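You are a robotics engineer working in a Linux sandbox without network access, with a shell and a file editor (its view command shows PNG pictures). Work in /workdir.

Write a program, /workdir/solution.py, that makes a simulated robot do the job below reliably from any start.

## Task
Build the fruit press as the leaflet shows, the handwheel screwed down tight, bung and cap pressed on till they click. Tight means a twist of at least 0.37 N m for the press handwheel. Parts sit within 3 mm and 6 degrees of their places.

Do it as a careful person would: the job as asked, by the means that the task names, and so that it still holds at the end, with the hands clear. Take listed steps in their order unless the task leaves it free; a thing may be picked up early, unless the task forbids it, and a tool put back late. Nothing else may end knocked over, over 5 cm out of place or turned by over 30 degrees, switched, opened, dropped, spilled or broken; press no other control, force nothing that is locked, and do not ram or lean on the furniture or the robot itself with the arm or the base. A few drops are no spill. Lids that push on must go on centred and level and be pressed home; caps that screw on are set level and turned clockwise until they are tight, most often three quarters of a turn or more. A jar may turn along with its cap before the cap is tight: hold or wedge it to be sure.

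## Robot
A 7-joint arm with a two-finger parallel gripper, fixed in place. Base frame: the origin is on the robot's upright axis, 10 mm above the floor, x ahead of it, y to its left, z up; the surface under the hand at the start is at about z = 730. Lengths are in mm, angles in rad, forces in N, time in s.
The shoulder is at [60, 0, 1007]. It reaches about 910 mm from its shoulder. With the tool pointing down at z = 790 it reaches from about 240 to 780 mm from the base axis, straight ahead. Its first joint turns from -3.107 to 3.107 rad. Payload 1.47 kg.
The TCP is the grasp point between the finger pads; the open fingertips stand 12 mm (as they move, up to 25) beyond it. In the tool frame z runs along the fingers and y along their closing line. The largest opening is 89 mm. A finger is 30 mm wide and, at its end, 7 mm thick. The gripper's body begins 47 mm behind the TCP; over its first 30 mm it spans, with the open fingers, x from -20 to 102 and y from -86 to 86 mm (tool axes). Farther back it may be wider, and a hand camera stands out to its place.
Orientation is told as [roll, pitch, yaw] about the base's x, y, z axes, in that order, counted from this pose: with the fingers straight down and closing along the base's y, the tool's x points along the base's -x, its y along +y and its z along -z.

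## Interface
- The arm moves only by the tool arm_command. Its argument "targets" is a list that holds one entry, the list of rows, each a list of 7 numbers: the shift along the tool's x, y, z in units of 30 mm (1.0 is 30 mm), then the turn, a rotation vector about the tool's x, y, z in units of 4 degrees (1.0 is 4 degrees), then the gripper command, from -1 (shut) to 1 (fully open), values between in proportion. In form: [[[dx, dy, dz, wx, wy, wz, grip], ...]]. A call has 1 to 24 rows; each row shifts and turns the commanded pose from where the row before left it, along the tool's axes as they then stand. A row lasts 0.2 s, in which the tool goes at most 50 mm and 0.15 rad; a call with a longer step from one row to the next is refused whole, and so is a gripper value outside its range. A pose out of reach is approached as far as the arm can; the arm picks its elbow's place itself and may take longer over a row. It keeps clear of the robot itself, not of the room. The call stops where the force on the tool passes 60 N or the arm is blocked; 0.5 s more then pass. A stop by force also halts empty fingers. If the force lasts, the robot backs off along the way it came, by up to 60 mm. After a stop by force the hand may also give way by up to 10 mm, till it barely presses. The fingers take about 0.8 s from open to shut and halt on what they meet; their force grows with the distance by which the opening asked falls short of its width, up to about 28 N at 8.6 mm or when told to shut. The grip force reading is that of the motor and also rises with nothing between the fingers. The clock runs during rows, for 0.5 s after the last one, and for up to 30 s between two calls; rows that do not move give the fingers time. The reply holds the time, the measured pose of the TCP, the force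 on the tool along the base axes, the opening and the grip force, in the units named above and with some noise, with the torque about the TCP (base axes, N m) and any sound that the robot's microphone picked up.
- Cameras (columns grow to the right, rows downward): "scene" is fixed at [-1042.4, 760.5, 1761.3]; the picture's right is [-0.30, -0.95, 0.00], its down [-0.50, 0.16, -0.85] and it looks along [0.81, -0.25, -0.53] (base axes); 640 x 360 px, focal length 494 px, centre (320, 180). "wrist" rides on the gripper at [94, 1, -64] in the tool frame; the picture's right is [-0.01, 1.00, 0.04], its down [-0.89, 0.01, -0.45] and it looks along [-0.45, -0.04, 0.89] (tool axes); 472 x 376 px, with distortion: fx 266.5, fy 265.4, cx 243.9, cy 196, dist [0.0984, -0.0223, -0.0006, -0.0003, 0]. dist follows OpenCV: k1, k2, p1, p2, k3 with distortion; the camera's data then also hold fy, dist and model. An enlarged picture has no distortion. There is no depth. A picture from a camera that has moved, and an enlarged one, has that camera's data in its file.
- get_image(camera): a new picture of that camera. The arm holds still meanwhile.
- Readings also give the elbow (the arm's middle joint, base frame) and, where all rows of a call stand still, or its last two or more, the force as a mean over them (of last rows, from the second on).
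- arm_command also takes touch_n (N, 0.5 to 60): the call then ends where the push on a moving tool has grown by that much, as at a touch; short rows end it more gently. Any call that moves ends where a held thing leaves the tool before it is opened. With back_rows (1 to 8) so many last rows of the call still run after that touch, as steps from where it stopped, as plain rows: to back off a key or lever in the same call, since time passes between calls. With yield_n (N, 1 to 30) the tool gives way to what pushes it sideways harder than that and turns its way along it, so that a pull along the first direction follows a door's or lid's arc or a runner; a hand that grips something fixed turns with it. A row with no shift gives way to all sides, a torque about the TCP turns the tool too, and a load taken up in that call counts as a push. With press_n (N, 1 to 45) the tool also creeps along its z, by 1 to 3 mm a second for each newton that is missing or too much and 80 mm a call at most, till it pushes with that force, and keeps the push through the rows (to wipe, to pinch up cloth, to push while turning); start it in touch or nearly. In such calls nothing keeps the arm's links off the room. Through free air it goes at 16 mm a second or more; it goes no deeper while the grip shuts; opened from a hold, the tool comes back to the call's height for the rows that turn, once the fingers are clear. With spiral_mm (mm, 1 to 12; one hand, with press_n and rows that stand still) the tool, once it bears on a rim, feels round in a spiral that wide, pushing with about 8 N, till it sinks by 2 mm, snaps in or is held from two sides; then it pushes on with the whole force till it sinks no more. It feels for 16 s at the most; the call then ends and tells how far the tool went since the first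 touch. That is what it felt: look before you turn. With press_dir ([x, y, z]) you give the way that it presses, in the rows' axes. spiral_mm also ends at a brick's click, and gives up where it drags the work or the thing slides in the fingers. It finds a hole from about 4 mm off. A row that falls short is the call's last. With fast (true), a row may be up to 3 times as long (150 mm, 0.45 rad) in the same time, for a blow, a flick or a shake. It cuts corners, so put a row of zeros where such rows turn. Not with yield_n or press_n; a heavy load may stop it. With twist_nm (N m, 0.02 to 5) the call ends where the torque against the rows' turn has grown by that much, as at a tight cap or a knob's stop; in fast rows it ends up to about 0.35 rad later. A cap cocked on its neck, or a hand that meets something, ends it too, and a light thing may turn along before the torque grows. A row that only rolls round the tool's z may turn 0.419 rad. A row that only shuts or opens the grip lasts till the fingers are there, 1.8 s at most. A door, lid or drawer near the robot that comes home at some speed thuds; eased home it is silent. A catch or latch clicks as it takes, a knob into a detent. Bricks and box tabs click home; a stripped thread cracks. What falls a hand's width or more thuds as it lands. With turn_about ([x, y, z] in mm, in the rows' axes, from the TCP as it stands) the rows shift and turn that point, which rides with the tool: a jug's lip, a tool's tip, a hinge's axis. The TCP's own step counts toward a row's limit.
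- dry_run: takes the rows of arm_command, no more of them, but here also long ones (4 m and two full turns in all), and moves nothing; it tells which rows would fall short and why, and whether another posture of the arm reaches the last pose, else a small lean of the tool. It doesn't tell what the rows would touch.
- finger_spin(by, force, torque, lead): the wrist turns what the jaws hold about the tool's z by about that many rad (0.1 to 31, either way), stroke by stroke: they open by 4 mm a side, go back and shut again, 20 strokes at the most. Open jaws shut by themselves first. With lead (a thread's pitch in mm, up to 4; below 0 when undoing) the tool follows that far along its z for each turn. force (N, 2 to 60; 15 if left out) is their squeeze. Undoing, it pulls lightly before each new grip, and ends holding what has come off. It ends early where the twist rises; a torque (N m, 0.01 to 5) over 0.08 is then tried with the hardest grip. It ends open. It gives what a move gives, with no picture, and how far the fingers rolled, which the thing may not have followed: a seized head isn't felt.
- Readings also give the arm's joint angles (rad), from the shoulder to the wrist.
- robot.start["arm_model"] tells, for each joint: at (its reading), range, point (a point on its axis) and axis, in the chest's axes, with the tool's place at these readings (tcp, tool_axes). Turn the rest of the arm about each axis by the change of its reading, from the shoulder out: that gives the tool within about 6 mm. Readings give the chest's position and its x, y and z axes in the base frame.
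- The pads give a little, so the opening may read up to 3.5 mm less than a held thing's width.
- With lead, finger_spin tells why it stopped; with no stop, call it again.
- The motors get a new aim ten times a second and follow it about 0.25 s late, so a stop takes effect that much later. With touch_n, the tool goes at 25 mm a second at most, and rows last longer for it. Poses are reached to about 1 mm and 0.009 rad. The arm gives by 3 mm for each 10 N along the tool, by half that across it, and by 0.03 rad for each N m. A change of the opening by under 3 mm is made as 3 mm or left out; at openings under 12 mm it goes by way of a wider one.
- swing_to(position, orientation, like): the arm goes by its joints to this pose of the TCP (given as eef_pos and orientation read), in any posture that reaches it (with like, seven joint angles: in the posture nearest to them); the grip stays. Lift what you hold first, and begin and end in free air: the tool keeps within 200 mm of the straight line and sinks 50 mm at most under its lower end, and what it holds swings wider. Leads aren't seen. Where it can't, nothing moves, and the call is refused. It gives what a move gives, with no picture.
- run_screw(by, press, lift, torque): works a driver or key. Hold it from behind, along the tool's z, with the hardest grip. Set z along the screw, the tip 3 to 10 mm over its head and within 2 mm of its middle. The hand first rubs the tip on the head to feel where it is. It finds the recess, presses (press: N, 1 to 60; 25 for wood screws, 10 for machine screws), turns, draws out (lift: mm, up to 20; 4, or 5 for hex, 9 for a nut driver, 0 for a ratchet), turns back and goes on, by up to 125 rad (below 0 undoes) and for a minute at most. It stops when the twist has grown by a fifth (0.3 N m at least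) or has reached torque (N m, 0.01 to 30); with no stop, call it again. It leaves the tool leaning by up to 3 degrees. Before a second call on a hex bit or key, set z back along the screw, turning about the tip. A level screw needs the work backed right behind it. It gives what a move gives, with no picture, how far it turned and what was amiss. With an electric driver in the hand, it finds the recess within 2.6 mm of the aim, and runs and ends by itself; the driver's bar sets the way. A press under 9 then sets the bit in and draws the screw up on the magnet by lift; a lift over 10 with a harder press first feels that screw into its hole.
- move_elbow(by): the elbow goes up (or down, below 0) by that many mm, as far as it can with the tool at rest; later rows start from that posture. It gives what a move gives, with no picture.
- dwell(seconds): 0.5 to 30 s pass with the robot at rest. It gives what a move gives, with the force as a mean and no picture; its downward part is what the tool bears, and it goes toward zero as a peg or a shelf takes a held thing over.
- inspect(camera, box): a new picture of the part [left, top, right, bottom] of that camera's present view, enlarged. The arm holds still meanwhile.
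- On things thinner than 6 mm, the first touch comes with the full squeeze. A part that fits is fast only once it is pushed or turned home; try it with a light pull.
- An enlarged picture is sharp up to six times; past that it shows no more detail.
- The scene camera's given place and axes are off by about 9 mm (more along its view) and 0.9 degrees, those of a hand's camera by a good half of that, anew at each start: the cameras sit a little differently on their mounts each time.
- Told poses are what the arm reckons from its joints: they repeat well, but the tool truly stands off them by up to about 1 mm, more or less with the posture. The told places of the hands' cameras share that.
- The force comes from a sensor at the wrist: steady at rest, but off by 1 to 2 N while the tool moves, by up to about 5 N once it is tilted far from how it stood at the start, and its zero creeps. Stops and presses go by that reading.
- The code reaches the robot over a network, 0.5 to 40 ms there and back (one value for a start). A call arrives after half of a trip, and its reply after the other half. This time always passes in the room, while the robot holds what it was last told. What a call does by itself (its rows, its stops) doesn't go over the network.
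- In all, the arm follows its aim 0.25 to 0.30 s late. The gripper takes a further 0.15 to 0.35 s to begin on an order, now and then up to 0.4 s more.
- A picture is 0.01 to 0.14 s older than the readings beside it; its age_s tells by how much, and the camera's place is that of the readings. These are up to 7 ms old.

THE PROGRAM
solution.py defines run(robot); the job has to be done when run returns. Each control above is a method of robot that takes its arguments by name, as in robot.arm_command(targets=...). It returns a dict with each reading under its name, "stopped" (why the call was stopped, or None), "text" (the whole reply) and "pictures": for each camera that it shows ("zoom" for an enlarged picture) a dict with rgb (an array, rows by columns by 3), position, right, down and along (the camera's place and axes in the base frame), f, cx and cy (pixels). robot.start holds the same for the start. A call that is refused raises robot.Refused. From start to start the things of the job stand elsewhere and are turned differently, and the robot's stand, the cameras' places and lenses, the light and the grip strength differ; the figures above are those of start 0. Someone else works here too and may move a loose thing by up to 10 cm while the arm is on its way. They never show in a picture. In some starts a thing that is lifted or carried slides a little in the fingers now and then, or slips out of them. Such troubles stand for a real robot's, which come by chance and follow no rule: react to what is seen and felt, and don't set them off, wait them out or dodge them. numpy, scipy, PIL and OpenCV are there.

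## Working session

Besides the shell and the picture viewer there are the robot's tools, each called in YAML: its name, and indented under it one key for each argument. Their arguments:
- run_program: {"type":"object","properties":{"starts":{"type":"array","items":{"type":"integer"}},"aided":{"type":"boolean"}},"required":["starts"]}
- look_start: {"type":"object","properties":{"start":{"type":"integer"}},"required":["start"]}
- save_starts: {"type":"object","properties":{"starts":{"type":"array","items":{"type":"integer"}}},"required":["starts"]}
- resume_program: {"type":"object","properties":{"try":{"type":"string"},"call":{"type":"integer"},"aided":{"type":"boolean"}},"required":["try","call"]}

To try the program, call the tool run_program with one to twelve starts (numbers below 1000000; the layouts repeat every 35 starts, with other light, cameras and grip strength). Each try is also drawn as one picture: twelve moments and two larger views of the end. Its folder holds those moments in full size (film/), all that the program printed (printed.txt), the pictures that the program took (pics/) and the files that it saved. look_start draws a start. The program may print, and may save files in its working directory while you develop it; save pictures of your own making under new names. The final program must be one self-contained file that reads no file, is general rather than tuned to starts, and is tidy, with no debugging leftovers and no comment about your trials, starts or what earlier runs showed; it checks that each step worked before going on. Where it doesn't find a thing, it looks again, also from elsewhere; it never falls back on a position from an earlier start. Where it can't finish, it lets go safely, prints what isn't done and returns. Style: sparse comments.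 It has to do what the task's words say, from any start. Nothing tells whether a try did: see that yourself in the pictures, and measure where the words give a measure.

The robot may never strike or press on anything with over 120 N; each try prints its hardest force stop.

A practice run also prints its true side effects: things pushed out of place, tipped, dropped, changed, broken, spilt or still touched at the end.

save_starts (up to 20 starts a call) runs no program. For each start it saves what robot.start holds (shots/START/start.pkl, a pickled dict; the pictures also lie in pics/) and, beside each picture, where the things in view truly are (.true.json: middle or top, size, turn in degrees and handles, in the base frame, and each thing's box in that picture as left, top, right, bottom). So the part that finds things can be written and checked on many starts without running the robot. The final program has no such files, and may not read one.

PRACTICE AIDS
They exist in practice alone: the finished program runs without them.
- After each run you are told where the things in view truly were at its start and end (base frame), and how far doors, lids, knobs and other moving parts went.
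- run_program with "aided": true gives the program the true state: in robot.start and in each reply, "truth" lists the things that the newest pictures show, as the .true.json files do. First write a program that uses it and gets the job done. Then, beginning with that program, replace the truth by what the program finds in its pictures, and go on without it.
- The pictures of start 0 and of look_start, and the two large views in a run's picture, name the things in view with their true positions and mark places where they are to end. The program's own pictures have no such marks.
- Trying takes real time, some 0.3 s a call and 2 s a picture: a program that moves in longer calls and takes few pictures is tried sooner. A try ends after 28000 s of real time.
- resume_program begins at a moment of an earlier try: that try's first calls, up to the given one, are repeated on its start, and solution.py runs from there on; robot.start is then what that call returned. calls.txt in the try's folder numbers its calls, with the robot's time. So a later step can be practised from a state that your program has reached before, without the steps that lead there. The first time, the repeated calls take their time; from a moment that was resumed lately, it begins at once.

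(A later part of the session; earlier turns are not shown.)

```bash
cd /workdir/dev/src; cat h_handler.py
```

```text
Grasp = collections.namedtuple("Grasp", "tool width opening cost doubt", defaults=[2.5])

# For upright parts: the width between the pads, the height of the fingertips, and the hand's leans in degrees.
GRIPS = {
    "bung": (20.5, 20, (0,)), "drain grid": (23.6, 7.5, (38,)), "pressing plate": (34.8, 43, (35, 41)),
    "block": (51.4, 6, (35, 43, 50)), "thrust ring": (34, 2, (0, 30, 45)), "handwheel": (50.1, 4, (0,)),
    "cap": (21.3, 6, (0,)), "stave": (10, 77, (25,)), "hoop": (15.3, 14.5, (0,)),
}
SHOWS = 0.3
FAR_LEANS = (0, 20, 35, 45, 52)


def pinch(point, yaw, lean, width, inset=12.0):
    """The tool pose that has point on the fingertips' edge, near its low corner."""
    axes = hand_axes(yaw, lean)
    return Pose(point - axes @ [-inset * np.clip(lean / 0.43, -1, 1), 0, fingertip(width)], axes)


def grasps(thing, leans=None):
    """Ways to take an upright part, with the tool's pose in the part's frame."""
    width, height, own_leans = GRIPS[thing.kind]
    width, height = width * thing.size, height * thing.size
    yaws = np.linspace(0, 2 * np.pi, SYMMETRY.get(thing.kind, 24), endpoint=False)
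    for (rank, lean), yaw in itertools.product(enumerate(leans or own_leans), yaws):
        if thing.kind == "stave":
            tools = [pinch(height * UP, yaw + np.pi / 2, lean * DEG, width, 0)]
        elif thing.kind == "hoop":
            tools = [pinch(height * UP + side * thing.size * heading(yaw + np.pi / 2), yaw, lean * DEG, width) for side in (-61.2, 61.2)]
        else:
            tools = [pinch(height * UP, yaw, lean * DEG, width)]
        for tool, slack in itertools.product(tools, (14, 7)):
            yield Grasp(tool + UP * max(0, 2 - lowest_tip(tool, width)), width, width + slack, rank + 7 / slack)


def lying_grasps(thing):
    """Ways to take a stave or a plain round part however it lies: across it, or by its ends."""
    x, y, axis = thing.pose.R.T
    stave, on_end = thing.kind == "stave", abs(axis[2]) > 0.9
    half, floor = thing.bounds.half * thing.size, thing.lowest + 2
    core = np.arange(0, 2 * half[2], 0.5)[:, None] * UP
    leans = (57, 45, -33, 0, 30, 15, 6)
    shifts = np.arange(-4 if thing.kind in EITHER_WAY_UP or on_end else 1, 5) / 5 * max(half[2], 14)
    if stave:
        ways = [(x, half[0], leans, shifts, 0), (y, half[1], leans, shifts, 0)]
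    elif on_end:
        ways = [(turn(k * 30 * DEG * axis) @ y, half[1], leans[:4], shifts, 0) for k in range(6)]
    else:
        y = unit(np.cross(UP, axis))
        ways = [(y, half[1], leans, shifts, 0), (axis, half[2], leans, [0], 3)]
        ways += [(turn(bank * DEG * axis) @ y, half[1], [0], shifts, 2) for bank in (-10, -3, 3, 10)]
    for (across, reach, leans, shifts, cost), side in itertools.product(ways, (-1, 1)):
        yaw, width = np.arctan2(-side * across[0], side * across[1]), 2 * reach
        banked = turn(np.arcsin(np.clip(side * across[2], -0.99, 0.99)) * heading(yaw))
        below = min(np.min(half / np.maximum(abs(banked[:, 2] @ thing.pose.R), 0.01)), half[1])
        for lean, shift, depth, slack in itertools.product(leans, shifts, (below - 2, below / 3), (14, 7)):
            point = thing.middle + shift * (heading(yaw) if on_end and not stave else axis)
            tool = Pose(point, banked) @ pinch(-depth * UP, yaw, lean * DEG, width, 15)
            tool += banked[:, 2] * max(0, floor - lowest_tip(tool, width + slack)) / banked[2, 2]
            tool = thing.pose.inv() @ tool
            aside, _, ahead = (tool.inv() @ core).T
            covered = 0.5 * np.sum((abs(aside) < 15) & (abs(ahead - fingertip(width) + 20) < 20))
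            if covered > 4:
                yield Grasp(tool, width, width + slack, cost + 25 / covered + 7 / slack + abs(shift) / 15)


def rough_grasps(thing, count=8000):
    """Any pinches that would hold, for a part that no square grip gets at; it may turn in these."""
    random = np.random.default_rng(0)
    body = thing.at(thing.bounds.middle + thing.bounds.half * random.uniform(-1, 1, (3000, 3)))
    body = np.vstack([body[thing.distance(body) < 0]] + [thing.at(solid.edges(UP, 1.0)[:, :3]) for solid in thing.solids])
    angles = random.uniform([0, -0.6, -0.7], [2 * np.pi, 1, 0.7], (count, 3))
    if thing.kind == "stave" and thing.lying:
        angles[:, 0] = np.arctan2(*thing.pose.R[1::-1, 2]) + np.pi * np.arange(count)
    for point, (yaw, lean, bank) in zip(random.choice(body, count), angles):
        tool = Pose(point, turn(bank * heading(yaw))) @ pinch(0 * UP, yaw, lean, 25, 15)
        x, y, z = (tool.inv() @ body).T
        inside = np.minimum(15 - abs(x), fingertip(25) - z)
        touched = np.flatnonzero((inside > 1.5) & (z > -10))
        if len(touched) < 20 or np.ptp(y[inside > -2]) > min(np.ptp(y[touched]) + 1, 70):
            continue
        low, high = y[touched].min(), y[touched].max()
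        a, b = (np.c_[x, z][touched[abs(y[touched] - end) < 0.7]].mean(0) for end in (low, high))
        skew = np.linalg.norm(a - b) / (high - low)
        if skew < 0.7:
            tool = tool @ Pose([0, (low + high) / 2, fingertip(25) - fingertip(high - low)])
            yield Grasp(thing.pose.inv() @ tool, high - low, high - low + 5, 6 * skew, 25)


def approach(tool):
    """The way up from a tool pose that keeps the fingers beside what lies between them."""
    return unit(UP - tool.R[:, 1] * tool.R[2, 1])


def lowest_tip(tool, opening):
    return (tool @ (CORNERS * [15, opening / 2 + 7, 0] + fingertip(opening) * UP))[:, 2].min()


def turned(pose, count):
    return [pose @ Pose(R=yawed(2 * np.pi * k / count)) for k in range(count)]


class Handler(Mover):
    """Picks parts up and puts them down."""

    def graded_reliefs(self, without, least=0):
        """Reliefs with ever smaller margins, each with the cost of coming that close."""
        grades = (0, 8), (1, 4), (3, 2), (8, 0), (14, -1)
        return [(cost, self.bench.relief(margin, without)) for cost, margin in grades if margin >= least]

    def awkwardness(self, pose, openings, reliefs):
        """A cost for working at this pose; infinite where the hand cannot be."""
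        bank = abs(pose.R[2, 1])
        if pose.R[2, 2] > -0.42 or bank > 0.75 or not in_reach(pose):
            return np.inf
        cloud = self.cloud(pose, *openings)
        if bank > 0.2:
            cloud = np.vstack([cloud, cloud + 26 * approach(pose)])
        tight = next((cost for cost, relief in reliefs if relief.overlap(cloud) <= 0), np.inf)
        straight_wrist = 3 * np.clip(0.5 - upright_posture(pose)[5], 0, 0.6)
        return tight + straight_wrist + 4 * bank + 0.2 * to_arm_coordinates(pose)[3] ** 2 + max(0, abs(stretch(pose) - 430) - 185) / 15

    def ranked(self, thing, options, margin=0):
        """The grasps that have room, with their costs, best first; those like one that has missed cost more."""
        around, result = self.graded_reliefs([thing], margin), []
        for grasp in options:
            pose = thing.pose @ grasp.tool
            misses = sum(np.abs(pose @ (20 * CORNERS) - missed @ (20 * CORNERS)).max() < 15 for missed in thing.missed)
            result.append((grasp.cost + 4 * misses + self.awkwardness(pose, (grasp.width, grasp.opening), around), grasp))
        return sorted((entry for entry in result if entry[0] < np.inf), key=lambda entry: entry[0])

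    def plan(self, thing, options, goals, ignore=()):
        """The best of the ranked grasps that can bring thing to one of the goals, and that goal; or None."""
        there, plans = self.graded_reliefs([thing, *ignore]), []
        for cost, grasp in options:
            if len({id(plan[1]) for plan in plans}) > 5:
                break
            for goal in goals:
                total = cost + self.awkwardness(goal @ grasp.tool, (grasp.width, grasp.width + 7), there)
                if total < np.inf:
                    plans.append((total, grasp, goal))
        refused = set()
        for total, grasp, goal in sorted(plans, key=lambda plan: plan[0]):
            if len(refused) > 8 or refused & {id(grasp), id(goal)}:
                continue
            if not self.can_reach(thing.pose @ grasp.tool):
                refused.add(id(grasp))
            elif not self.can_reach(goal @ grasp.tool):
                refused.add(id(goal))
            else:
                print("   plan %.1f" % total, to_arm_coordinates(thing.pose @ grasp.tool), to_arm_coordinates(goal @ grasp.tool))  #dbg
                return grasp, goal
        return None

    def others(self, thing, within=200):
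        return [other for other in self.bench.things if other is not thing and apart(other.middle, thing.middle) < within]

    def check_place(self, thing):
        """Refines where a part is from a close look, just before it is gripped."""
        view = self.camera.zoom(thing.middle, thing.radius + 12)
        seen, twin = thing.copy(), thing.end_for_end()
        turns = thing.kind in SYMMETRY or thing.lying
        loose = freedom(level=2, height=0.6, yaw=0.08 * turns, tilt=0.015 * (thing.kind == "stave"), growth=0.01)
        support = fit(seen, [view], loose, (7, 3, 1.5), self.others(thing))
        print("   check", thing.kind, "%.2f" % support, seen.middle - thing.middle, "yaw %.1f tilt %.1f s %.3f" % (np.linalg.norm(turn_vector(seen.pose.R @ thing.pose.R.T)) / DEG, seen.pose.tilt / DEG, seen.size / thing.size), "twin %.2f" % fit(twin.copy(), [view], loose, (7, 3, 1.5), self.others(thing)) if thing.lying else "")  #dbg
        dump("check", [view], [seen], self.others(thing))  #dbg
        if support < (0.15 if thing.faint else 0.36):
            raise Missing(f"the {thing.kind} does not show where it was")
        if thing.kind == "bung" and thing.lying and fit(twin, [view], loose, (7, 3, 1.5), self.others(thing)) > support + 0.03:
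            thing.pose = thing.end_for_end().pose
            raise Trouble(f"the {thing.kind} lies the other way round")
        thing.pose = Pose(thing.pose.p, seen.pose.R)
        thing.pose += (seen.middle - thing.middle) * [1, 1, 0]

    def look_round(self, target, distance, radius, slant):
        angles = [(np.pi / 2, -slant), (0, slant), (0, 0), (0, -slant), (-np.pi / 2, -slant)]
        views = [self.camera.zoom(target, radius) for _ in self.standpoints(target, distance, angles)]
        if len(views) < 2:
            raise OutOfReach("the camera cannot get there")
        return views

    def likely_places(self, thing, near):
        """Where to look for a part: where it was lost, where a sweep shows its like, then all round."""
        bench = self.bench
        yield near
        edges = self.table_edges(self.scan(azimuth(bench.base.pose.p), 80 * DEG))
        found = [bench.spot(thing.kind, edges, rest, [thing]) for rest in RESTS.get(thing.kind, [UPRIGHT])]
        yield max(found, key=lambda entry: entry[0])[1].middle
        for place in near + 260 * heading(np.arange(6) * np.pi / 3):
            if cv2.pointPolygonTest(bench.extent, place[:2], True) > -100:
                yield place

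    def look_for(self, thing, near, hints=(), neighbours=True):
        """Finds a part again that was moved or has fallen, and any that it has knocked away."""
        bench = self.bench
        for place in self.likely_places(thing, near):
            with contextlib.suppress(OutOfReach):
                place = np.r_[place[:2], bench.table + 20]
                views = self.look_round(place, 330, 180, 0.3)
                score, seen, gone = bench.identify(thing, views, place, 190, [thing.pose, *hints])
                dump("look", views, [seen], self.others(thing, 900))  #dbg
                if score > 0.7 * SHOWS:
                    views = self.look_round(seen.middle, 240, 70 + seen.radius, 0.45)
                    score, seen, _ = bench.identify(thing, views, seen.middle, 20, [seen.pose])
                    dump("near", views, [seen], self.others(thing, 900))  #dbg
                print("   look_for", thing.kind, "%.2f" % score, seen.middle, seen.middle - place, "tilt %.0f low %.1f" % (seen.pose.tilt / DEG, seen.lowest - bench.table))  #dbg
                if score > SHOWS:
                    break
        else:
            raise Lost(f"the {thing.kind} cannot be found")
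        thing.faint = apart(seen.middle, thing.middle) < 4
        thing.pose = seen.pose
        thing.pose = bench.settled(seen, views, self.others(thing)).pose
        for other in gone * neighbours:
            self.look_for(other, other.middle, neighbours=False)

    def table_edges(self, tiles):
        middle = azimuth(self.bench.base.pose.p)
        reach = np.array([polar(middle + angle, radius, 0) for angle in np.linspace(-1.3, 1.3, 9) for radius in (200, 950)])
        return EdgeMap(tiles, reach.min(0), reach.max(0), self.bench.table, 2.0)

    def take(self, thing, grasp):
        arm, pose = self.arm, thing.pose @ grasp.tool
        clear = (np.ptp(thing.at(thing.frame)[:, 2]).clip(0, 22) + 4) * approach(pose)
        self.go(pose + clear + 22 * UP, grasp.opening)
        self.check_place(thing)
        pose = thing.pose @ grasp.tool
        thing.missed.append(pose)
        arm.follow([pose + clear], 12)
        if arm.feel(-clear, 5) and arm.pose.p[2] > pose.p[2] + 2:
            raise Missing(f"the fingers met something beside the {thing.kind}")
        arm.jaws(0)
        print("   grip w %.1f of %.1f" % (arm.width, grasp.width), pose.inv() @ arm.pose.p, arm.force)  #dbg
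        if abs(arm.width + 1 - grasp.width) > grasp.doubt + 1 or arm.width < 4:
            arm.jaws(grasp.opening)
            raise Missing(f"the fingers did not close on the {thing.kind}")
        thing.missed.clear()
        self.held, self.hold = thing, grasp.tool.inv() + (arm.pose.inv() @ pose.p) * [1, 0, 1]
        self.work_free()

    def work_free(self):
        """Draws the held part out from under whatever overhangs it."""
        arm, others, relief = self.arm, self.others(self.held), self.bench.relief(1, [self.held])
        pivot, load = arm.aim @ [0, 0, 20], self.load()
        overhead = lambda pose: gap(others, pose @ load + np.arange(8, 70, 5)[:, None, None] * UP)
        if self.held.pose.tilt < 0.05 and self.held.lowest > self.bench.table + 3 or overhead(arm.aim) > -1:
            return
        moves = np.random.default_rng(0).uniform([-70, -70, 2, -40], [70, 70, 15, 40], (3000, 4))
        for move in sorted(moves, key=np.linalg.norm):
            path = [Pose(pivot + share * move[:3] + 2 * UP, yawed(share * move[3] / 45)) @ Pose(-pivot) @ arm.aim
                    for share in (0.25, 0.5, 0.75, 1)]
            if overhead(path[-1]) > 3 and all(gap(others, pose @ load) > -0.5 and in_reach(pose)
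                                              and relief.overlap(self.cloud(pose, arm.width)) <= 0 for pose in path):
                print("   work_free", move)  #dbg
                return arm.follow(path, 4)

    def check_hold(self):
        """Measures how the held part sits in the fingers."""
        thing, tool = self.held, self.arm.pose
        thing.pose = tool @ self.hold
        view = self.camera.zoom(thing.middle, thing.radius + 15)
        x, y, z = tool.R.T
        lever, stave = thing.pose.p - tool @ [0, 0, 18], thing.kind == "stave"
        pivot, sag = 0.04 if stave else 0.004, 0.03 if thing.kind == "hoop" else 0.003
        loose = np.array([np.r_[shift + np.cross(spin, lever), spin, 0] for shift, spin in (
            (x, 0 * x), (z, 0 * x), (0 * x, pivot * y), (0.3 * y, 0 * x), (0 * x, sag * x), (0 * x, 0.003 * z))])
        loose, fits = np.vstack([loose, freedom(growth=0.01)]), []
        for slide in (0,) if stave else (0, 4, 8):
            seen = thing.copy(thing.pose + -slide * UP)
            fits.append((fit(seen, [view], loose, (6 if stave else 4, 2.5, 1.5), self.others(thing)) - 0.08 * bool(slide), seen))
        support, seen = max(fits, key=lambda entry: entry[0])
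        print("   hold", "%.2f" % support, "foot", (seen.pose.p - thing.pose.p) @ yawed(tool.yaw), "turn", turn_vector(seen.pose.R @ thing.pose.R.T) @ tool.R / DEG, "s %.3f" % (seen.size / thing.size))  #dbg
        dump("hold", [view], [seen], self.others(thing))  #dbg
        thing.pose = seen.pose
        self.hold = tool.inv() @ seen.pose

    def let_go(self, pose, slack=8):
        self.held.pose, self.held = pose, None
        self.arm.jaws(self.arm.width + slack)
        self.arm.follow([self.arm.aim + 12 * UP], 4)
        with contextlib.suppress(OutOfReach):
            self.rise(self.bench.relief(12).overlap(self.cloud(self.arm.aim, self.arm.width)))

    def clear_spots(self, thing):
        """Roomy places on the table, well within reach."""
        bench = self.bench
        grid = level_grid(bench.base.pose.p - 600, bench.base.pose.p + 600, 5, bench.table)
        room = bench.room(grid, [thing]).ravel() - thing.bounds.half[:2].max()
        grid = grid.reshape(-1, 3)
        inside = np.array([cv2.pointPolygonTest(bench.extent, p[:2], True) for p in grid])
        awkward = abs(apart(grid, SHOULDER) - 530)
        merit = room.clip(None, 75) + 0.4 * inside.clip(None, 70) - 0.2 * awkward - 0.04 * apart(grid, thing.middle)
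        merit[(room < 12) | (awkward > 165) | (inside < 20)] = -np.inf
        while merit.max() > -np.inf:
            spot = grid[merit.argmax()]
            merit[apart(grid, spot) < 70] = -np.inf
            yield spot

    def set_down(self, goal):
        self.go(goal @ self.hold.inv() + 22 * UP)
        self.check_hold()
        self.arm.follow([goal @ self.hold.inv() + 18 * UP], 8)
        if not self.arm.feel(-36 * UP, 3, 1.5):
            raise Trouble(f"the {self.held.kind} did not meet the table")
        print("   down", (self.arm.pose @ self.hold).p - goal.p)  #dbg
        self.let_go(self.held.copy(goal).turned_to(goal.R @ INVERTED).pose if goal.tilt > 3 else goal)

    def put_aside(self):
        """Puts the held part on a clear patch of the table."""
        reliefs, spots = self.graded_reliefs([self.held]), itertools.islice(self.clear_spots(self.held), 3)
        goals = [goal for spot in spots for way in (self.stands, self.handy_lies) for goal in way(self.held, spot)]
        costs = [self.awkwardness(goal @ self.hold.inv() + 3 * UP, [self.arm.width + 8], reliefs) + 5 * goal.tilt for goal in goals]
        if min(costs, default=np.inf) == np.inf:
            raise Trouble(f"there is no room to put the {self.held.kind} down")
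        self.set_down(goals[np.argmin(costs)])

    def rearrange(self, thing):
        """Stands a part up, or brings it to where it is easier to take; tells whether the outcome is certain."""
        if not thing.lying or thing.kind not in RESTS:
            if self.move(thing, self.ranked(thing, grasps(thing, FAR_LEANS)), [self.stands]):
                return True
        if thing.kind in RESTS:
            ways = [self.stands, self.handy_lies]
            askew = thing.kind == "stave" and abs(thing.pose.R[2, 2]) > 0.01
            if self.move(thing, self.ranked(thing, lying_grasps(thing)), ways[::-1] if askew else ways):
                return thing.kind == "bung"
        ways = [self.handy_lies] if thing.kind in RESTS else [self.stands, self.tipped_stands]
        if not self.move(thing, self.ranked(thing, rough_grasps(thing), -1)[:400], ways + [self.present_lies]):
            raise OutOfReach(f"the hand cannot get at the {thing.kind}")
        return False

    def move(self, thing, options, ways):
        """Brings a part to a clear spot in the first of the ways that can be done."""
        spots = itertools.islice(self.clear_spots(thing), 6 * bool(options))
        for way, spot in itertools.product(ways, spots):
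            plan = self.plan(thing, options, way(thing, spot))
            if plan:
                self.take(thing, plan[0])
                self.set_down(plan[1])
                return True
        return False

    def rested(self, thing, spot, axes):
        twin = thing.copy(Pose(R=axes))
        return twin.pose + (spot - np.r_[twin.middle[:2], twin.lowest])

    def stands(self, thing, spot):
        ends = [UPRIGHT] + [INVERTED] * (thing.kind in EITHER_WAY_UP)
        return [goal for end in ends for goal in turned(self.rested(thing, spot, end), 12)]

    def tipped_stands(self, thing, spot):
        """Ways for a squat part to touch down on its rim, from which it settles upright."""
        return [goal for place in turned(Pose(), 8) for goal in turned(self.rested(thing, spot, place.R @ turn([0, 0.9, 0])), 12)]

    def present_lies(self, thing, spot):
        return [self.rested(thing, spot, place.R @ thing.pose.R) for place in turned(Pose(), 12)]

    def handy_lies(self, thing, spot):
        """Ways for a part to lie at a spot with room for the hand to stand it up."""
        reliefs, lies = [(0, self.bench.relief(2, [thing]))], []
        for rest, yaw in itertools.product(RESTS.get(thing.kind, []), np.arange(16) * np.pi / 8):
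            twin = thing.copy(self.rested(thing, spot, yawed(yaw) @ rest))
            if abs(rest[2, 2]) < 0.1 and any(
                    grasp.tool.R[2, 2] < -0.8 and self.awkwardness(twin.pose @ grasp.tool + 2 * UP, [grasp.opening], reliefs) < 3
                    for grasp in lying_grasps(twin)):
                lies += turned(twin.pose, SYMMETRY.get(thing.kind, 12))
        return lies

    def fetch(self, thing, goals, ignore=()):
        """Takes a part so that it can go to one of the goals, and returns that goal."""
        for _ in range(6):
            if np.any(np.abs(self.arm.reply["joint angles"][2::2]) > (1.2, 1.5, 2)):
                self.go_neutral()
            plan = thing.pose.tilt < 0.05 and self.plan(thing, self.ranked(thing, grasps(thing)), goals, ignore)
            if plan:
                self.take(thing, plan[0])
                return plan[1]
            if not self.rearrange(thing):
                self.look_for(thing, thing.middle)
        raise Trouble(f"no grip was found for the {thing.kind}")
```

```bash
cd /workdir/dev/src; cat i_steps.py
```

```text
PARTS = ("full rack", "hoop", "pressing plate", "block", "block", "handwheel", "thrust ring", "bung", "cap", "drain grid")
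ORDER = ("bung", "drain grid", *["stave"] * 10, "hoop", "pressing plate", "block", "block", "thrust ring", "handwheel", "cap")
STACK = (49, 109, 129, 149)
PITCH, WHEEL_SEAT, ROLL_LIMIT = 6.0, 157.0, 2.3
TIGHT, WIND_UP = 0.37, 8.5  # N m, and N m per rad once the handwheel bears
FAINT = 0.08
SLIDE = 10.0  # the most that a part may have slid in the fingers
PROBES = [radius * heading(2 * np.pi * np.arange(count) / count) for radius, count in ((0, 1), (0, 1), (1.4, 6), (2.8, 12))]


class Builder(Handler):
    def take_stock(self):
        """Finds every part, and has a closer look at those that show faintly."""
        bench, doubtful = self.bench, []
        edges = self.table_edges(self.size_up_base())
        for kind in PARTS:
            score, thing = bench.spot(kind, edges, RESTS.get(kind, [UPRIGHT])[0])
            print(kind, "%.2f" % score, thing.middle)  #dbg
            bench.things.append(thing)
            doubtful += [thing] * bool(score < FAINT and kind != "full rack")
        rack, = bench.all("full rack")
        bench.things.remove(rack)
        bench.things.append(Thing("rack", rack.pose, bench.size))
        bench.things += [Thing("stave", Pose(rack.at(slot), rack.pose.R), bench.size) for slot in RACK_SLOTS]
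        bench.mark_extent(thing for thing in bench.things if thing not in doubtful)
        for thing in doubtful:
            self.look_for(thing, thing.middle, neighbours=False)
        bench.mark_extent(bench.things)

    def seat(self, height, radius=0.0, angle=0.0):
        base = self.bench.base
        return Pose(base.at(radius * heading(angle) + height * UP), base.pose.R @ yawed(angle))

    def base_shift(self, view):
        """How the base shows in a view against where it is thought to be."""
        base, seen = self.bench.base, self.bench.base.copy()
        support = fit(seen, [view], freedom(level=1.5, height=0.3, yaw=0.004), (5, 2.5, 1.5), self.others(base))
        print("   base", "%.2f" % support, (seen.pose.p - base.pose.p) @ yawed(self.arm.pose.yaw), "%.2f" % (wrap(seen.pose.yaw - base.pose.yaw) / DEG))  #dbg
        dump("base", [view], [seen], self.others(base))  #dbg
        if support < 0.25:
            raise BaseMoved("the base does not show where it was")
        return seen.pose @ base.pose.inv()

    def find_base_again(self):
        bench, near = self.bench, self.seat(FLOOR).p
        views = [self.camera.zoom(near, 220) for _ in self.standpoints(near, 400, [(1.2, 0.3), (0, 0), (-1.2, 0.3)])]
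        bench.move_base(bench.find_base(views, reddest_disc(views, bench.table + 45)).pose @ bench.base.pose.inv())

    def line_up(self, goal, gap):
        """Hovers over a goal on the base, and returns the tool pose for it as the hand camera sees it."""
        self.go(goal @ self.hold.inv() + gap * UP)
        self.check_hold()
        return self.base_shift(self.camera.zoom(self.seat(60).p, 115)) @ goal @ self.hold.inv()

    def engage(self, mouth, depth, force, gap=14):
        """Feels the held part into, or onto, what begins at the pose mouth."""
        arm = self.arm
        for offsets in PROBES:
            tool, clear = self.line_up(mouth, gap), 12
            arm.follow([tool + gap * UP, tool + clear * UP], 14)
            for offset in offsets:
                arm.follow([tool + offset + clear * UP], 5)
                arm.feel(-(clear + depth) * UP, force, 1.5)
                print("   probe", offset, arm.pose.p[2] >= tool.p[2] - 0.6 * depth, (arm.pose.p - tool.p) @ yawed(tool.yaw), arm.force)  #dbg
                if arm.pose.p[2] < tool.p[2] - 0.6 * depth:
                    return
                clear = arm.pose.p[2] - tool.p[2] + 6
                arm.follow([tool + offset + clear * UP], 8)
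        raise Trouble(f"the {self.held.kind} would not go in")

    def set_on(self, mouth, depth):
        """Lowers the held part onto what begins at the pose mouth, and returns the tool pose for that."""
        arm = self.arm
        tool = self.line_up(mouth, 14)
        arm.follow([tool + 6 * UP], 5)
        arm.feel(-(6 + depth) * UP, 4.5, 1.2)
        print("   started", arm.pose.p - tool.p)  #dbg
        return tool

    def lower(self, height, force, beyond=4):
        """Lowers the held part till it bears, and returns how far its foot is above that height."""
        foot = lambda: (self.arm.pose @ self.hold).p[2] - height
        for extra in (0, 2, 5):
            if foot() < 8 or not self.arm.feel(-(foot() - 4) * UP, force + extra):
                self.arm.feel(-(foot() + beyond) * UP, force + extra, 1.5)
            print("   lower %.1f" % foot(), self.arm.force)  #dbg
            if foot() < 2.5:
                break
        return foot()

    def thread(self, thing, seat):
        """Slides a part down the spindle."""
        top = self.seat(SPINDLE_TOP)
        deepest = {"drain grid": top + -100 * UP, "pressing plate": seat + 6 * UP}.get(thing.kind, seat)
        goal = self.fetch(thing, turned(deepest, 24))
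        self.engage(Pose(top.p, goal.R), 6, 5)
        if self.lower(deepest.p[2], 6, 4 * (deepest is seat)) > SLIDE:
            raise Trouble(f"the {thing.kind} does not go down")
        self.let_go(Pose(seat.p, goal.R))

    def set_stave(self, thing, seat):
        goal = self.fetch(thing, turned(seat, 2), [self.bench.base, *self.bench.all("stave")])
        self.engage(goal + (SOCKET_TOP - FLOOR) * thing.size * UP, 7, 8, 88)
        if self.lower(seat.p[2], 5) > SLIDE:
            raise Trouble("the stave does not go down")
        self.let_go(goal)

    def set_hoop(self, thing, seat):
        """Lowers the hoop as far as the inner finger allows; it clings to the staves, so is not lifted again."""
        arm = self.arm
        goal = self.fetch(thing, turned(seat, 20), [self.bench.base, *self.bench.all("stave")])
        tool = self.line_up(Pose(self.seat(STAVE_TOP).p, goal.R), 10)
        arm.follow([tool + 3.5 * UP], 5)
        arm.feel(-(self.fingertip_height() - 1.5) * UP, 10, 1.5)
        print("   hoop released at %.1f" % self.fingertip_height(), arm.force)  #dbg
        self.let_go(goal, 14)

    def settle_hoop(self, thing, seat):
        for force in (15, 15, 25, 35):
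            level = self.press_hoop(force)
            self.centre_hoop()
            self.right_staves()
            if level and np.linalg.norm(self.hoop_offset()[0]) < 3 and self.centre_hoop():
                return
        raise Trouble(f"the {thing.kind} does not sit level and centred")

    def recheck_hoop(self, thing, seat):
        if np.linalg.norm(self.hoop_offset()[0]) > 1.9 and not self.centre_hoop():
            raise Trouble(f"the {thing.kind} has pushed the hoop off centre")

    def fingertip_height(self):
        return (self.arm.pose @ [0, 0, fingertip(0)] - self.seat(STAVE_TOP).p)[2]

    def press_flange(self, point, force):
        """Bears on the hoop with the shut fingers."""
        self.go(pinch(point + 24 * UP, azimuth(point), 0, 0), 0)
        self.arm.feel(-25 * UP, 2, 1.5)
        print("   touch %.1f" % self.fingertip_height(), end="")  #dbg
        self.arm.press(force)

    def press_hoop(self, force):
        """Presses on four sides, and tells whether the hoop is down."""
        centre, heights = self.seat(STAVE_TOP).p, []
        for angle in azimuth(centre) + np.array([0, 2, 1, 3]) * np.pi / 2:
            self.press_flange(centre + 61 * self.bench.size * heading(angle), force)
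            self.arm.ease()
            heights.append(self.fingertip_height())
            self.arm.follow([self.arm.aim + 10 * UP], 4)
        print("   pressed", np.array(heights))  #dbg
        return np.ptp(heights) < 1.5 and np.mean(heights) < 4

    def centre_hoop(self):
        """Nudges the hoop to the middle from outside, and tells whether it is there."""
        arm = self.arm
        for beyond in (1, 1.4, 2, 2.5, 2.5):
            offset, centre = self.hoop_offset()
            if np.linalg.norm(offset) < 1.3:
                return True
            out = unit(offset)
            yaw = azimuth(centre) + wrap(2 * (np.arctan2(out[1], out[0]) - azimuth(centre))) / 2
            start = pinch(centre - 5 * UP + (69 * self.bench.size + 15 + 12) * out, yaw, 0, 0)
            self.go(start + 30 * UP, 0)
            arm.feel(-30 * UP, 3)
            touched = arm.feel(-(12 + beyond) * out, 9, 1.2)
            print("   nudge", touched, arm.force)  #dbg
            arm.follow([start], 4)
        return np.linalg.norm(self.hoop_offset()[0]) < 2.3

    def right_staves(self):
        """Squeezes each stave against the hoop, which brings back any that leans inward."""
        arm, bench, width = self.arm, self.bench, 16.5 * self.bench.size
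        reliefs = self.graded_reliefs(bench.all("stave") + bench.all("hoop"))
        for angle in np.arange(10) * np.pi / 5:
            spot = self.seat(STAVE_TOP - 8, 60.5, angle)
            poses = [pinch(spot.p, spot.yaw + side * np.pi / 2, lean * DEG, width) for side in (-1, 1) for lean in (30, 38)]
            pose = min(poses, key=lambda pose: self.awkwardness(pose, [width + 24], reliefs))
            self.go(pose + 24 * UP, width + 24)
            if arm.feel(-24 * UP, 4, 3) and arm.pose.p[2] > pose.p[2] + 4:
                raise Trouble("the fingers do not get over the hoop")
            arm.jaws(width)
            print("   pinch %.1f" % (arm.width - width), arm.force @ spot.R)  #dbg
            arm.jaws(width + 18)
            arm.follow([pose + 24 * UP], 6)

    def hoop_offset(self):
        """How far the hoop is from the base's middle, and that middle."""
        for _ in self.standpoints(self.seat(HOOP_SEAT).p, 250, [(0, 0), (1.5, 0), (-1.5, 0)]):
            seat = self.base_shift(self.camera.zoom(self.seat(60).p, 115)) @ self.seat(HOOP_SEAT)
            hoop, views = Thing("hoop", seat, self.bench.size), [self.camera.zoom(seat.p, 85)]
            support = fit(hoop, views, freedom(level=2, height=0.5, growth=0.01), (8, 4, 1.5))
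            print("   hoop %.2f" % support, hoop.pose.p - seat.p)  #dbg
            dump("peek", views, self.bench.all("stave") + [hoop], self.bench.things)  #dbg
            if support > 0.22:
                return (hoop.pose.p - seat.p) * [1, 1, 0], seat.p
        raise Missing("the hoop does not show on the staves")

    def start_fit(self, thing, seat):
        """Sets the bung or the cap on its seat, as far as the pads can push it."""
        arm = self.arm
        goal = self.fetch(thing, turned(seat, 24))
        arm.heard = ""
        tool = self.set_on(goal + 9.5 * thing.size * UP, 4)
        arm.press(15, 10)
        print(arm.pose.p - tool.p, arm.force)  #dbg
        arm.ease()
        self.let_go(tool @ self.hold + (arm.pose.p - tool.p) * UP)

    def press_home(self, thing, seat):
        """Presses on a part's top with the shut fingers until it snaps in."""
        arm, top = self.arm, thing.at(2 * thing.bounds.middle)
        reliefs = self.graded_reliefs([thing])
        pose = min((pinch(top, yaw, 0, 0) for yaw in np.arange(0, 360, 10) * DEG),
                   key=lambda pose: self.awkwardness(pose + -4 * UP, [0], reliefs))
        self.go(pose + 12 * UP, 0)
        if not arm.feel(-22 * UP, 3, 1.5):
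            raise Missing(f"the {thing.kind} is not on its seat")
        print("   top %.1f" % ((arm.pose.p[2] - 25.5 - self.bench.base.pose.p[2]) / thing.size), end=" ")  #dbg
        for force in range(15, 50, 5):
            arm.press(force, 6)
            print(force, arm.pose.p - pose.p, end=" ")  #dbg
            if "snap" in arm.heard:
                break
        else:
            arm.feel(-5 * UP, 12, 0.5)
        arm.ease()
        thing.pose += (arm.pose.p - pose.p) * UP
        print("top %.1f" % ((arm.pose.p[2] - 25.5 - self.bench.base.pose.p[2]) / thing.size))  #dbg
        arm.follow([arm.aim + 12 * UP], 4)
        if "snap" not in arm.heard:
            raise Missing(f"the {thing.kind} does not snap in")

    def start_wheel(self, thing, seat):
        """Turns the wheel onto the spindle until the thread holds it."""
        arm = self.arm
        goal = self.fetch(thing, turned(seat, 24))
        for _ in range(3):
            tool = self.set_on(Pose(self.seat(SPINDLE_TOP).p, goal.R), 4)
            arm.press(3)
            thing.pose = tool @ self.hold + (arm.pose.p - tool.p) * UP
            self.turn_wheel(min(1.5, ROLL_LIMIT + 0.5 - arm.reply["joint angles"][6]), 0.1, 0.2)
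            if arm.pose.p[2] < tool.p[2] - 4 or arm.feel(5 * UP, 3, 1):
                return self.let_go(thing.pose, 14)
        raise Trouble("the handwheel does not take the thread")

    def screw_wheel(self, thing, seat):
        axis = thing.pose.p
        self.feel_wheel(thing)
        self.fetch(thing, [thing.pose])
        thing.pose += (axis - thing.pose.p) * [1, 1, 0]
        try:
            self.regrip_wheel()
            self.screw_down(thing)
            self.tighten_wheel()
        finally:
            self.let_go(thing.pose, 22)

    def feel_wheel(self, wheel):
        """Finds the wheel's height on the spindle by touch."""
        arm, yaw = self.arm, azimuth(wheel.pose.p)
        pose = pinch(wheel.at([0, 0, 18]) + 23 * heading(yaw + np.pi / 2), yaw, 0, 0)
        self.go(pose + 9 * UP, 0)
        if not arm.feel((self.seat(WHEEL_SEAT - 15).p - wheel.pose.p) * UP, 2, 1.5):
            raise Missing("the handwheel is not on the spindle")
        wheel.pose += (arm.pose.p - pose.p) * UP
        print("   felt", arm.pose.p - pose.p, "%.1f" % ((wheel.pose.p[2] - self.bench.base.pose.p[2]) / wheel.size))  #dbg
        arm.follow([arm.aim + 10 * UP], 4)

    def turn_wheel(self, angle, pace, twist):
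        """Turns the held wheel clockwise by pace a row, and tells whether the twist stopped it."""
        arm, wheel = self.arm, self.held
        start, lead = arm.pose, PITCH * wheel.size / (2 * np.pi)
        screwed = lambda a: Pose(wheel.pose.p - lead * a * UP, yawed(-a)) @ Pose(-wheel.pose.p)
        rows = arm.rows([screwed(a) @ arm.aim for a in np.linspace(0, angle, int(angle / pace) + 2)[1:]], 30, 0.145)
        why = arm.send(rows, press_n=2, twist_nm=twist)
        arm.resync_loaded()
        done = angle / 2 + wrap(start.yaw - arm.pose.yaw - angle / 2)
        wheel.pose = screwed(done) @ wheel.pose
        if start.p[2] - arm.pose.p[2] < lead * done - 1.5:
            wheel.pose += UP * (lead * done - start.p[2] + arm.pose.p[2])
        print("   turn %.0f" % (done / DEG), "%.1f" % ((wheel.pose.p[2] - self.bench.base.pose.p[2]) / wheel.size), (arm.pose @ self.hold).p - wheel.pose.p, arm.force, arm.reply["moment"][2])  #dbg
        return bool(why)

    def regrip_wheel(self):
        """Opens, rolls back by as many knobs as the wrist allows and shuts again."""
        arm, wheel = self.arm, self.held
        grasp = next(grasps(wheel))
        arm.jaws(grasp.width + 22)
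        knobs = int((arm.reply["joint angles"][6] + ROLL_LIMIT) / (np.pi / 3))
        first = round(wrap(arm.pose.yaw - (wheel.pose @ grasp.tool).yaw) / (np.pi / 3))
        poses = [wheel.pose @ Pose(R=yawed((first + k) * np.pi / 3)) @ grasp.tool for k in range(knobs + 1)]
        arm.follow(poses)
        arm.follow(poses[-1:])
        self.idle_twist = arm.twist
        arm.jaws(0)
        self.hold = poses[-1].inv() @ wheel.pose
        print("   regrip %.1f" % (arm.width - grasp.width), arm.pose.p - poses[-1].p, arm.force)  #dbg

    def screw_down(self, wheel):
        """Runs the wheel down its thread, the last of the way slowly, until it bears."""
        arm, seat = self.arm, self.seat(WHEEL_SEAT).p[2]
        for _ in range(16):
            if arm.reply["joint angles"][6] > ROLL_LIMIT - 0.7:
                self.regrip_wheel()
            room = ROLL_LIMIT - arm.reply["joint angles"][6]
            free = (wheel.pose.p[2] - seat - 1.5) / (PITCH * wheel.size) * 2 * np.pi
            stiff = self.turn_wheel(min(free, room), 0.14, 0.2) if free > 0.2 else self.turn_wheel(room, 0.02, 0.18)
            if stiff and free < 2:
                return
        raise Trouble("the handwheel does not run down")

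    def tighten_wheel(self):
        """Turns on briskly till the twist holds, bearing down so that the base keeps its grip on the table."""
        arm = self.arm
        for force in (10, 14, 18):
            width, twists = arm.width, [0, 0, 0]
            arm.press(force)
            z = arm.pose.p[2]  #dbg
            for _ in range(8):
                arm.press(force, 1, np.clip((TIGHT + 0.3 - twists[-1]) / WIND_UP, 0.2 * DEG, 3.5 * DEG))
                twists = twists[1:] + [arm.twist - self.idle_twist]
                print("%.2f/%.1f/%.0fN/%.1f" % (twists[-1], arm.width - width, arm.force[2], arm.pose.p[2] - z), end=" ")  #dbg
                if np.median(twists) > TIGHT + 0.13 or arm.width > width + 1.5:
                    break
            print("tight", arm.reply["t"])  #dbg
            arm.ease()
            self.held.pose = Pose(self.held.pose.p, yawed((arm.pose @ self.hold).yaw + (arm.width - width) / 21))
            if np.median(twists) > TIGHT + 0.06:
                return
            self.regrip_wheel()
        raise Trouble("the handwheel does not get tight")

    def sits_at(self, thing, seat):
        play = 8 if thing.kind == "hoop" else 2.5
        return apart(thing.pose.p, seat.p) < play and thing.pose.tilt < 0.2 and thing.pose.p[2] < seat.p[2] + 3 * play

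    def fit_part(self, thing, where, place, finish=None):
        """Places a part and makes it fast, setting about it anew after a mishap."""
        placed, mishap, last_seen = False, None, None
        for _ in range(9):
            try:
                if self.held:
                    self.put_aside()
                if isinstance(mishap, OutOfReach):
                    self.go_neutral()
                if isinstance(mishap, BaseMoved):
                    self.find_base_again()
                seat = self.seat(*where)
                if last_seen is not None:
                    self.look_for(thing, last_seen, [seat])
                    placed, last_seen = self.sits_at(thing, seat), None
                if not placed:
                    place(thing, seat)
                    placed = True
                return finish and finish(thing, seat)
            except Lost:
                raise
            except Trouble as trouble:
                print(f"{thing.kind}: {trouble}")
                mishap = trouble
                if isinstance(trouble, Dropped):
                    self.held, last_seen = None, self.arm.pose @ self.hold @ thing.bounds.middle
                elif last_seen is None and (isinstance(trouble, Missing) or not (placed or self.held)):
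                    last_seen = thing.middle
        raise mishap

    def steps(self):
        """For each part in the leaflet's order: the part, its seat, how it is placed and how it is made fast."""
        parts = self.bench.all
        yield parts("bung")[0], (DRAIN_TOP - 9, DRAIN_RADIUS), self.start_fit, self.press_home
        yield parts("drain grid")[0], (FLOOR,), self.thread
        for k, stave in enumerate(sorted(parts("stave"), key=lambda stave: apart(stave.middle, self.seat(0).p))):
            yield stave, (FLOOR, SOCKET_RADIUS, k * np.pi / 5), self.set_stave
        yield parts("hoop")[0], (HOOP_SEAT,), self.set_hoop, self.settle_hoop
        yield parts("pressing plate")[0], (STACK[0],), self.thread, self.recheck_hoop
        for part, height in zip(parts("block") + parts("thrust ring"), STACK[1:]):
            yield part, (height,), self.thread
        yield parts("handwheel")[0], (SPINDLE_TOP - 8,), self.start_wheel, self.screw_wheel
        yield parts("cap")[0], (SPINDLE_TOP - 10,), self.start_fit, self.press_home

    def stand_clear(self):
        """Puts down whatever is held, and takes the hand up and away."""
        if self.held:
            try:
                self.put_aside()
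            except Trouble:
                self.arm.feel(-400 * UP, 3)
                self.let_go(self.arm.pose @ self.hold)
        self.go_neutral()


def run(robot):
    builder, undone = Builder(robot), list(ORDER)
    try:
        builder.take_stock()
        for step in builder.steps():
            print(step[0].kind.split()[-1], builder.arm.reply["t"]); save_state(builder, "s%02d.pkl" % (len(ORDER) - len(undone)))  #dbg
            builder.fit_part(*step)
            undone.pop(0)
    except (Trouble, robot.Refused) as trouble:
        print(f"Stopped: {trouble}. Not fitted: {', '.join(undone)}.")
    final_report(builder)  #dbg
    try:
        builder.stand_clear()
    except (Trouble, robot.Refused) as trouble:
        print(f"The hand could not be taken clear: {trouble}.")
    print(" " * 2900)  #dbg
```

```bash
cd /workdir; grep -n "^cap\|DROP cap" runs/052_start22/printed.txt | head; awk '/^cap [0-9]/{f=1} f' runs/052_start22/printed.txt | grep -v "^eef_pos\|^orientation\|^ft_force\|^moment\|^width\|^grasp_force\|^elbow" | head -60 | cut -c1-220
```

```text
11:cap 0.12 [551.4   8.2 752.2]
151:cap 1028.6
155:DROP cap 2
156:cap: practice drop
260:cap: out of reach
394:cap: out of reach
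464:cap: out of reach
500:cap: out of reach
536:cap: out of reach
571:cap: out of reach
cap 0.12 [551.4   8.2 752.2]
drain grid 0.15 [ 720.7 -207.5  750.2]
grid 51.1
   plan 4.2 [ -0.3 689.7 777.2   1.1   0.6  -0.3] [  0.3 542.6 864.6  -1.2  -0.6  -0.2]
   check drain grid 0.62 [ 0.7  0.2 -0. ] yaw 0.0 tilt 0.0 s 0.999 
   grip w 23.7 of 23.5 [-1.1 -0.4  0.1] [0.1 0.2 0.4]
   hold 0.64 foot [1.1 0.2 0.3] turn [0.  0.1 0. ] s 1.007
   base 0.60 [1.  0.5 0. ] -0.00
   probe [0. 0. 0.] False [ 0.  -0.8 -6.2] [-0.5 -0.5 -1.6]
   lower 0.3 [ 1.2 -1.3 -1.8]
stave 113.8
   plan 1.1 [  0.7 577.9 848.1  -1.   -0.4  -0.2] [  0.3 487.2 875.   -1.5  -0.4  -0. ]
   check stave 0.70 [0.5 0.3 0.2] yaw 1.2 tilt 0.2 s 1.003 
   grip w 9.9 of 10.0 [-0.   0.5 -0.3] [-0.4 -0.1  0.1]
   hold 0.55 foot [ 0.3  0.  -0.7] turn [0.  0.3 0. ] s 0.986
   base 0.46 [ 0.1 -0.2  0. ] -0.01
   probe [0. 0. 0.] False [ 0.7  0.2 -6.8] [-0.1 -2.  -0.9]
   lower 4.3 [-0.1 -0.8  0.1]
   lower 4.3 [-0.5 -0.4  0.1]
   lower 4.4 [-0.5 -1.4  0.4]
stave 139.6
   untwist [-0.188, 0.199, 0.681, 2.056, -0.637, 1.079, 2.023]
   plan 1.2 [  0.7 612.8 848.1  -1.   -0.4  -0.2] [  0.2 496.6 875.   -0.8  -0.3  -0.3]
   check stave 0.63 [ 0.3 -0.  -0.3] yaw 0.6 tilt 0.1 s 0.995 
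   grip w 9.9 of 10.0 [-0.9 -0.3  0.5] [-0.4 -0.   0. ]
DROP stave 2
stave: practice drop
   identify ['0.58', '0.45', '0.58', '0.41', '0.58', '0.59', '0.06', '-0.01'] []
   identify ['0.56', '0.40', '0.52', '0.53', '0.41', '0.55', '0.55'] []
   look_for stave 0.56 [496.1 331.6 761.9] [-44.4 -27.4  -0.4] tilt 101 low 5.7
   plan 9.4 [  0.7 546.2 788.9  -2.5   0.3  -0.5] [  0.5 629.6 773.3  -0.5   0.2   0.3]
   check stave 0.64 [-0.8 -0.7  0.6] yaw 0.8 tilt 77.8 s 1.000 twin 0.39
   grip w 28.0 of 27.3 [-0.7  0.8  0.1] [-0.2  0.4  0.4]
   hold 0.54 foot [-0.8  0.5 -1. ] turn [-0.  -1.3 -0.1] s 1.000
   down [0.1 0.5 2.4]
   identify ['0.64', '0.64', '0.63', '0.44', '0.63', '0.38', '0.64'] []
   untwist [-0.25, 0.19, 0.674, 2.26, -2.571, 0.01, 2.4]
   identify ['0.59', '0.59', '0.34', '0.60', '0.60', '0.39', '0.60'] []
   look_for stave 0.60 [604.6 323.6 746.7] [  0.3   0.2 -15.6] tilt 90 low -0.5
   plan 11.8 [  0.6 599.5 770.6  -0.6  -0.5  -0.8] [  0.5 633.2 826.6  -1.5   0.6   0. ]
   check stave 0.78 [ 1.4 -0.3  0.4] yaw 0.4 tilt 89.6 s 1.000 twin 0.78
   grip w 28.0 of 27.3 [-0.5 -0.1  0. ] [-0.6 -0.2 -0.2]
   untwist [1.754, 1.288, -1.213, 2.19, -0.508, -0.358, 1.854]
   hold 0.68 foot [ 0.5  0.1 -0.2] turn [ 0.   0.3 -0. ] s 1.000
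   down [ 0. -0.  0.]
   identify ['0.30', '0.44', '0.53', '0.52', '0.51', '0.38', '0.52'] []
   identify ['0.40', '0.29', '0.49', '0.40', '0.49', '0.49', '0.49'] []
   look_for stave 0.49 [603.6 322.7 787. ] [-0.6 -0.7 24.7] tilt 0 low 0.2
   plan 1.8 [  0.5 621.4 841.8   0.    0.   -0.4] [  0.2 496.6 875.   -0.8  -0.3  -0.3]
   check stave 0.73 [ 0.3 -0.2 -0.3] yaw 2.3 tilt 0.8 s 0.995 
   grip w 9.9 of 10.0 [-0.   0.  -0.4] [-0.4  0.5  0.2]
   hold 0.77 foot [ 2.1  0.  -0.2] turn [-0.   0.7  0. ] s 1.000
   base 0.42 [ 0.  -0.8 -0.1] 0.01
   probe [0. 0. 0.] False [ 0.   0.4 -6.6] [ 0.3  0.5 -0.6]
   lower 0.7 [0.1 0.1 0.3]
RECOVERED stave
stave 410.4
   plan 1.6 [  0.8 544.3 848.1  -1.1  -0.4  -0.2] [  0.2 525.6 875.   -0.1  -0.   -0.4]
   check stave 0.66 [-0.2 -0.2 -0. ] yaw 1.1 tilt 0.1 s 0.999 
   grip w 9.9 of 10.0 [ 0.6 -0.1  0.4] [-0.6 -0.  -0.2]
```

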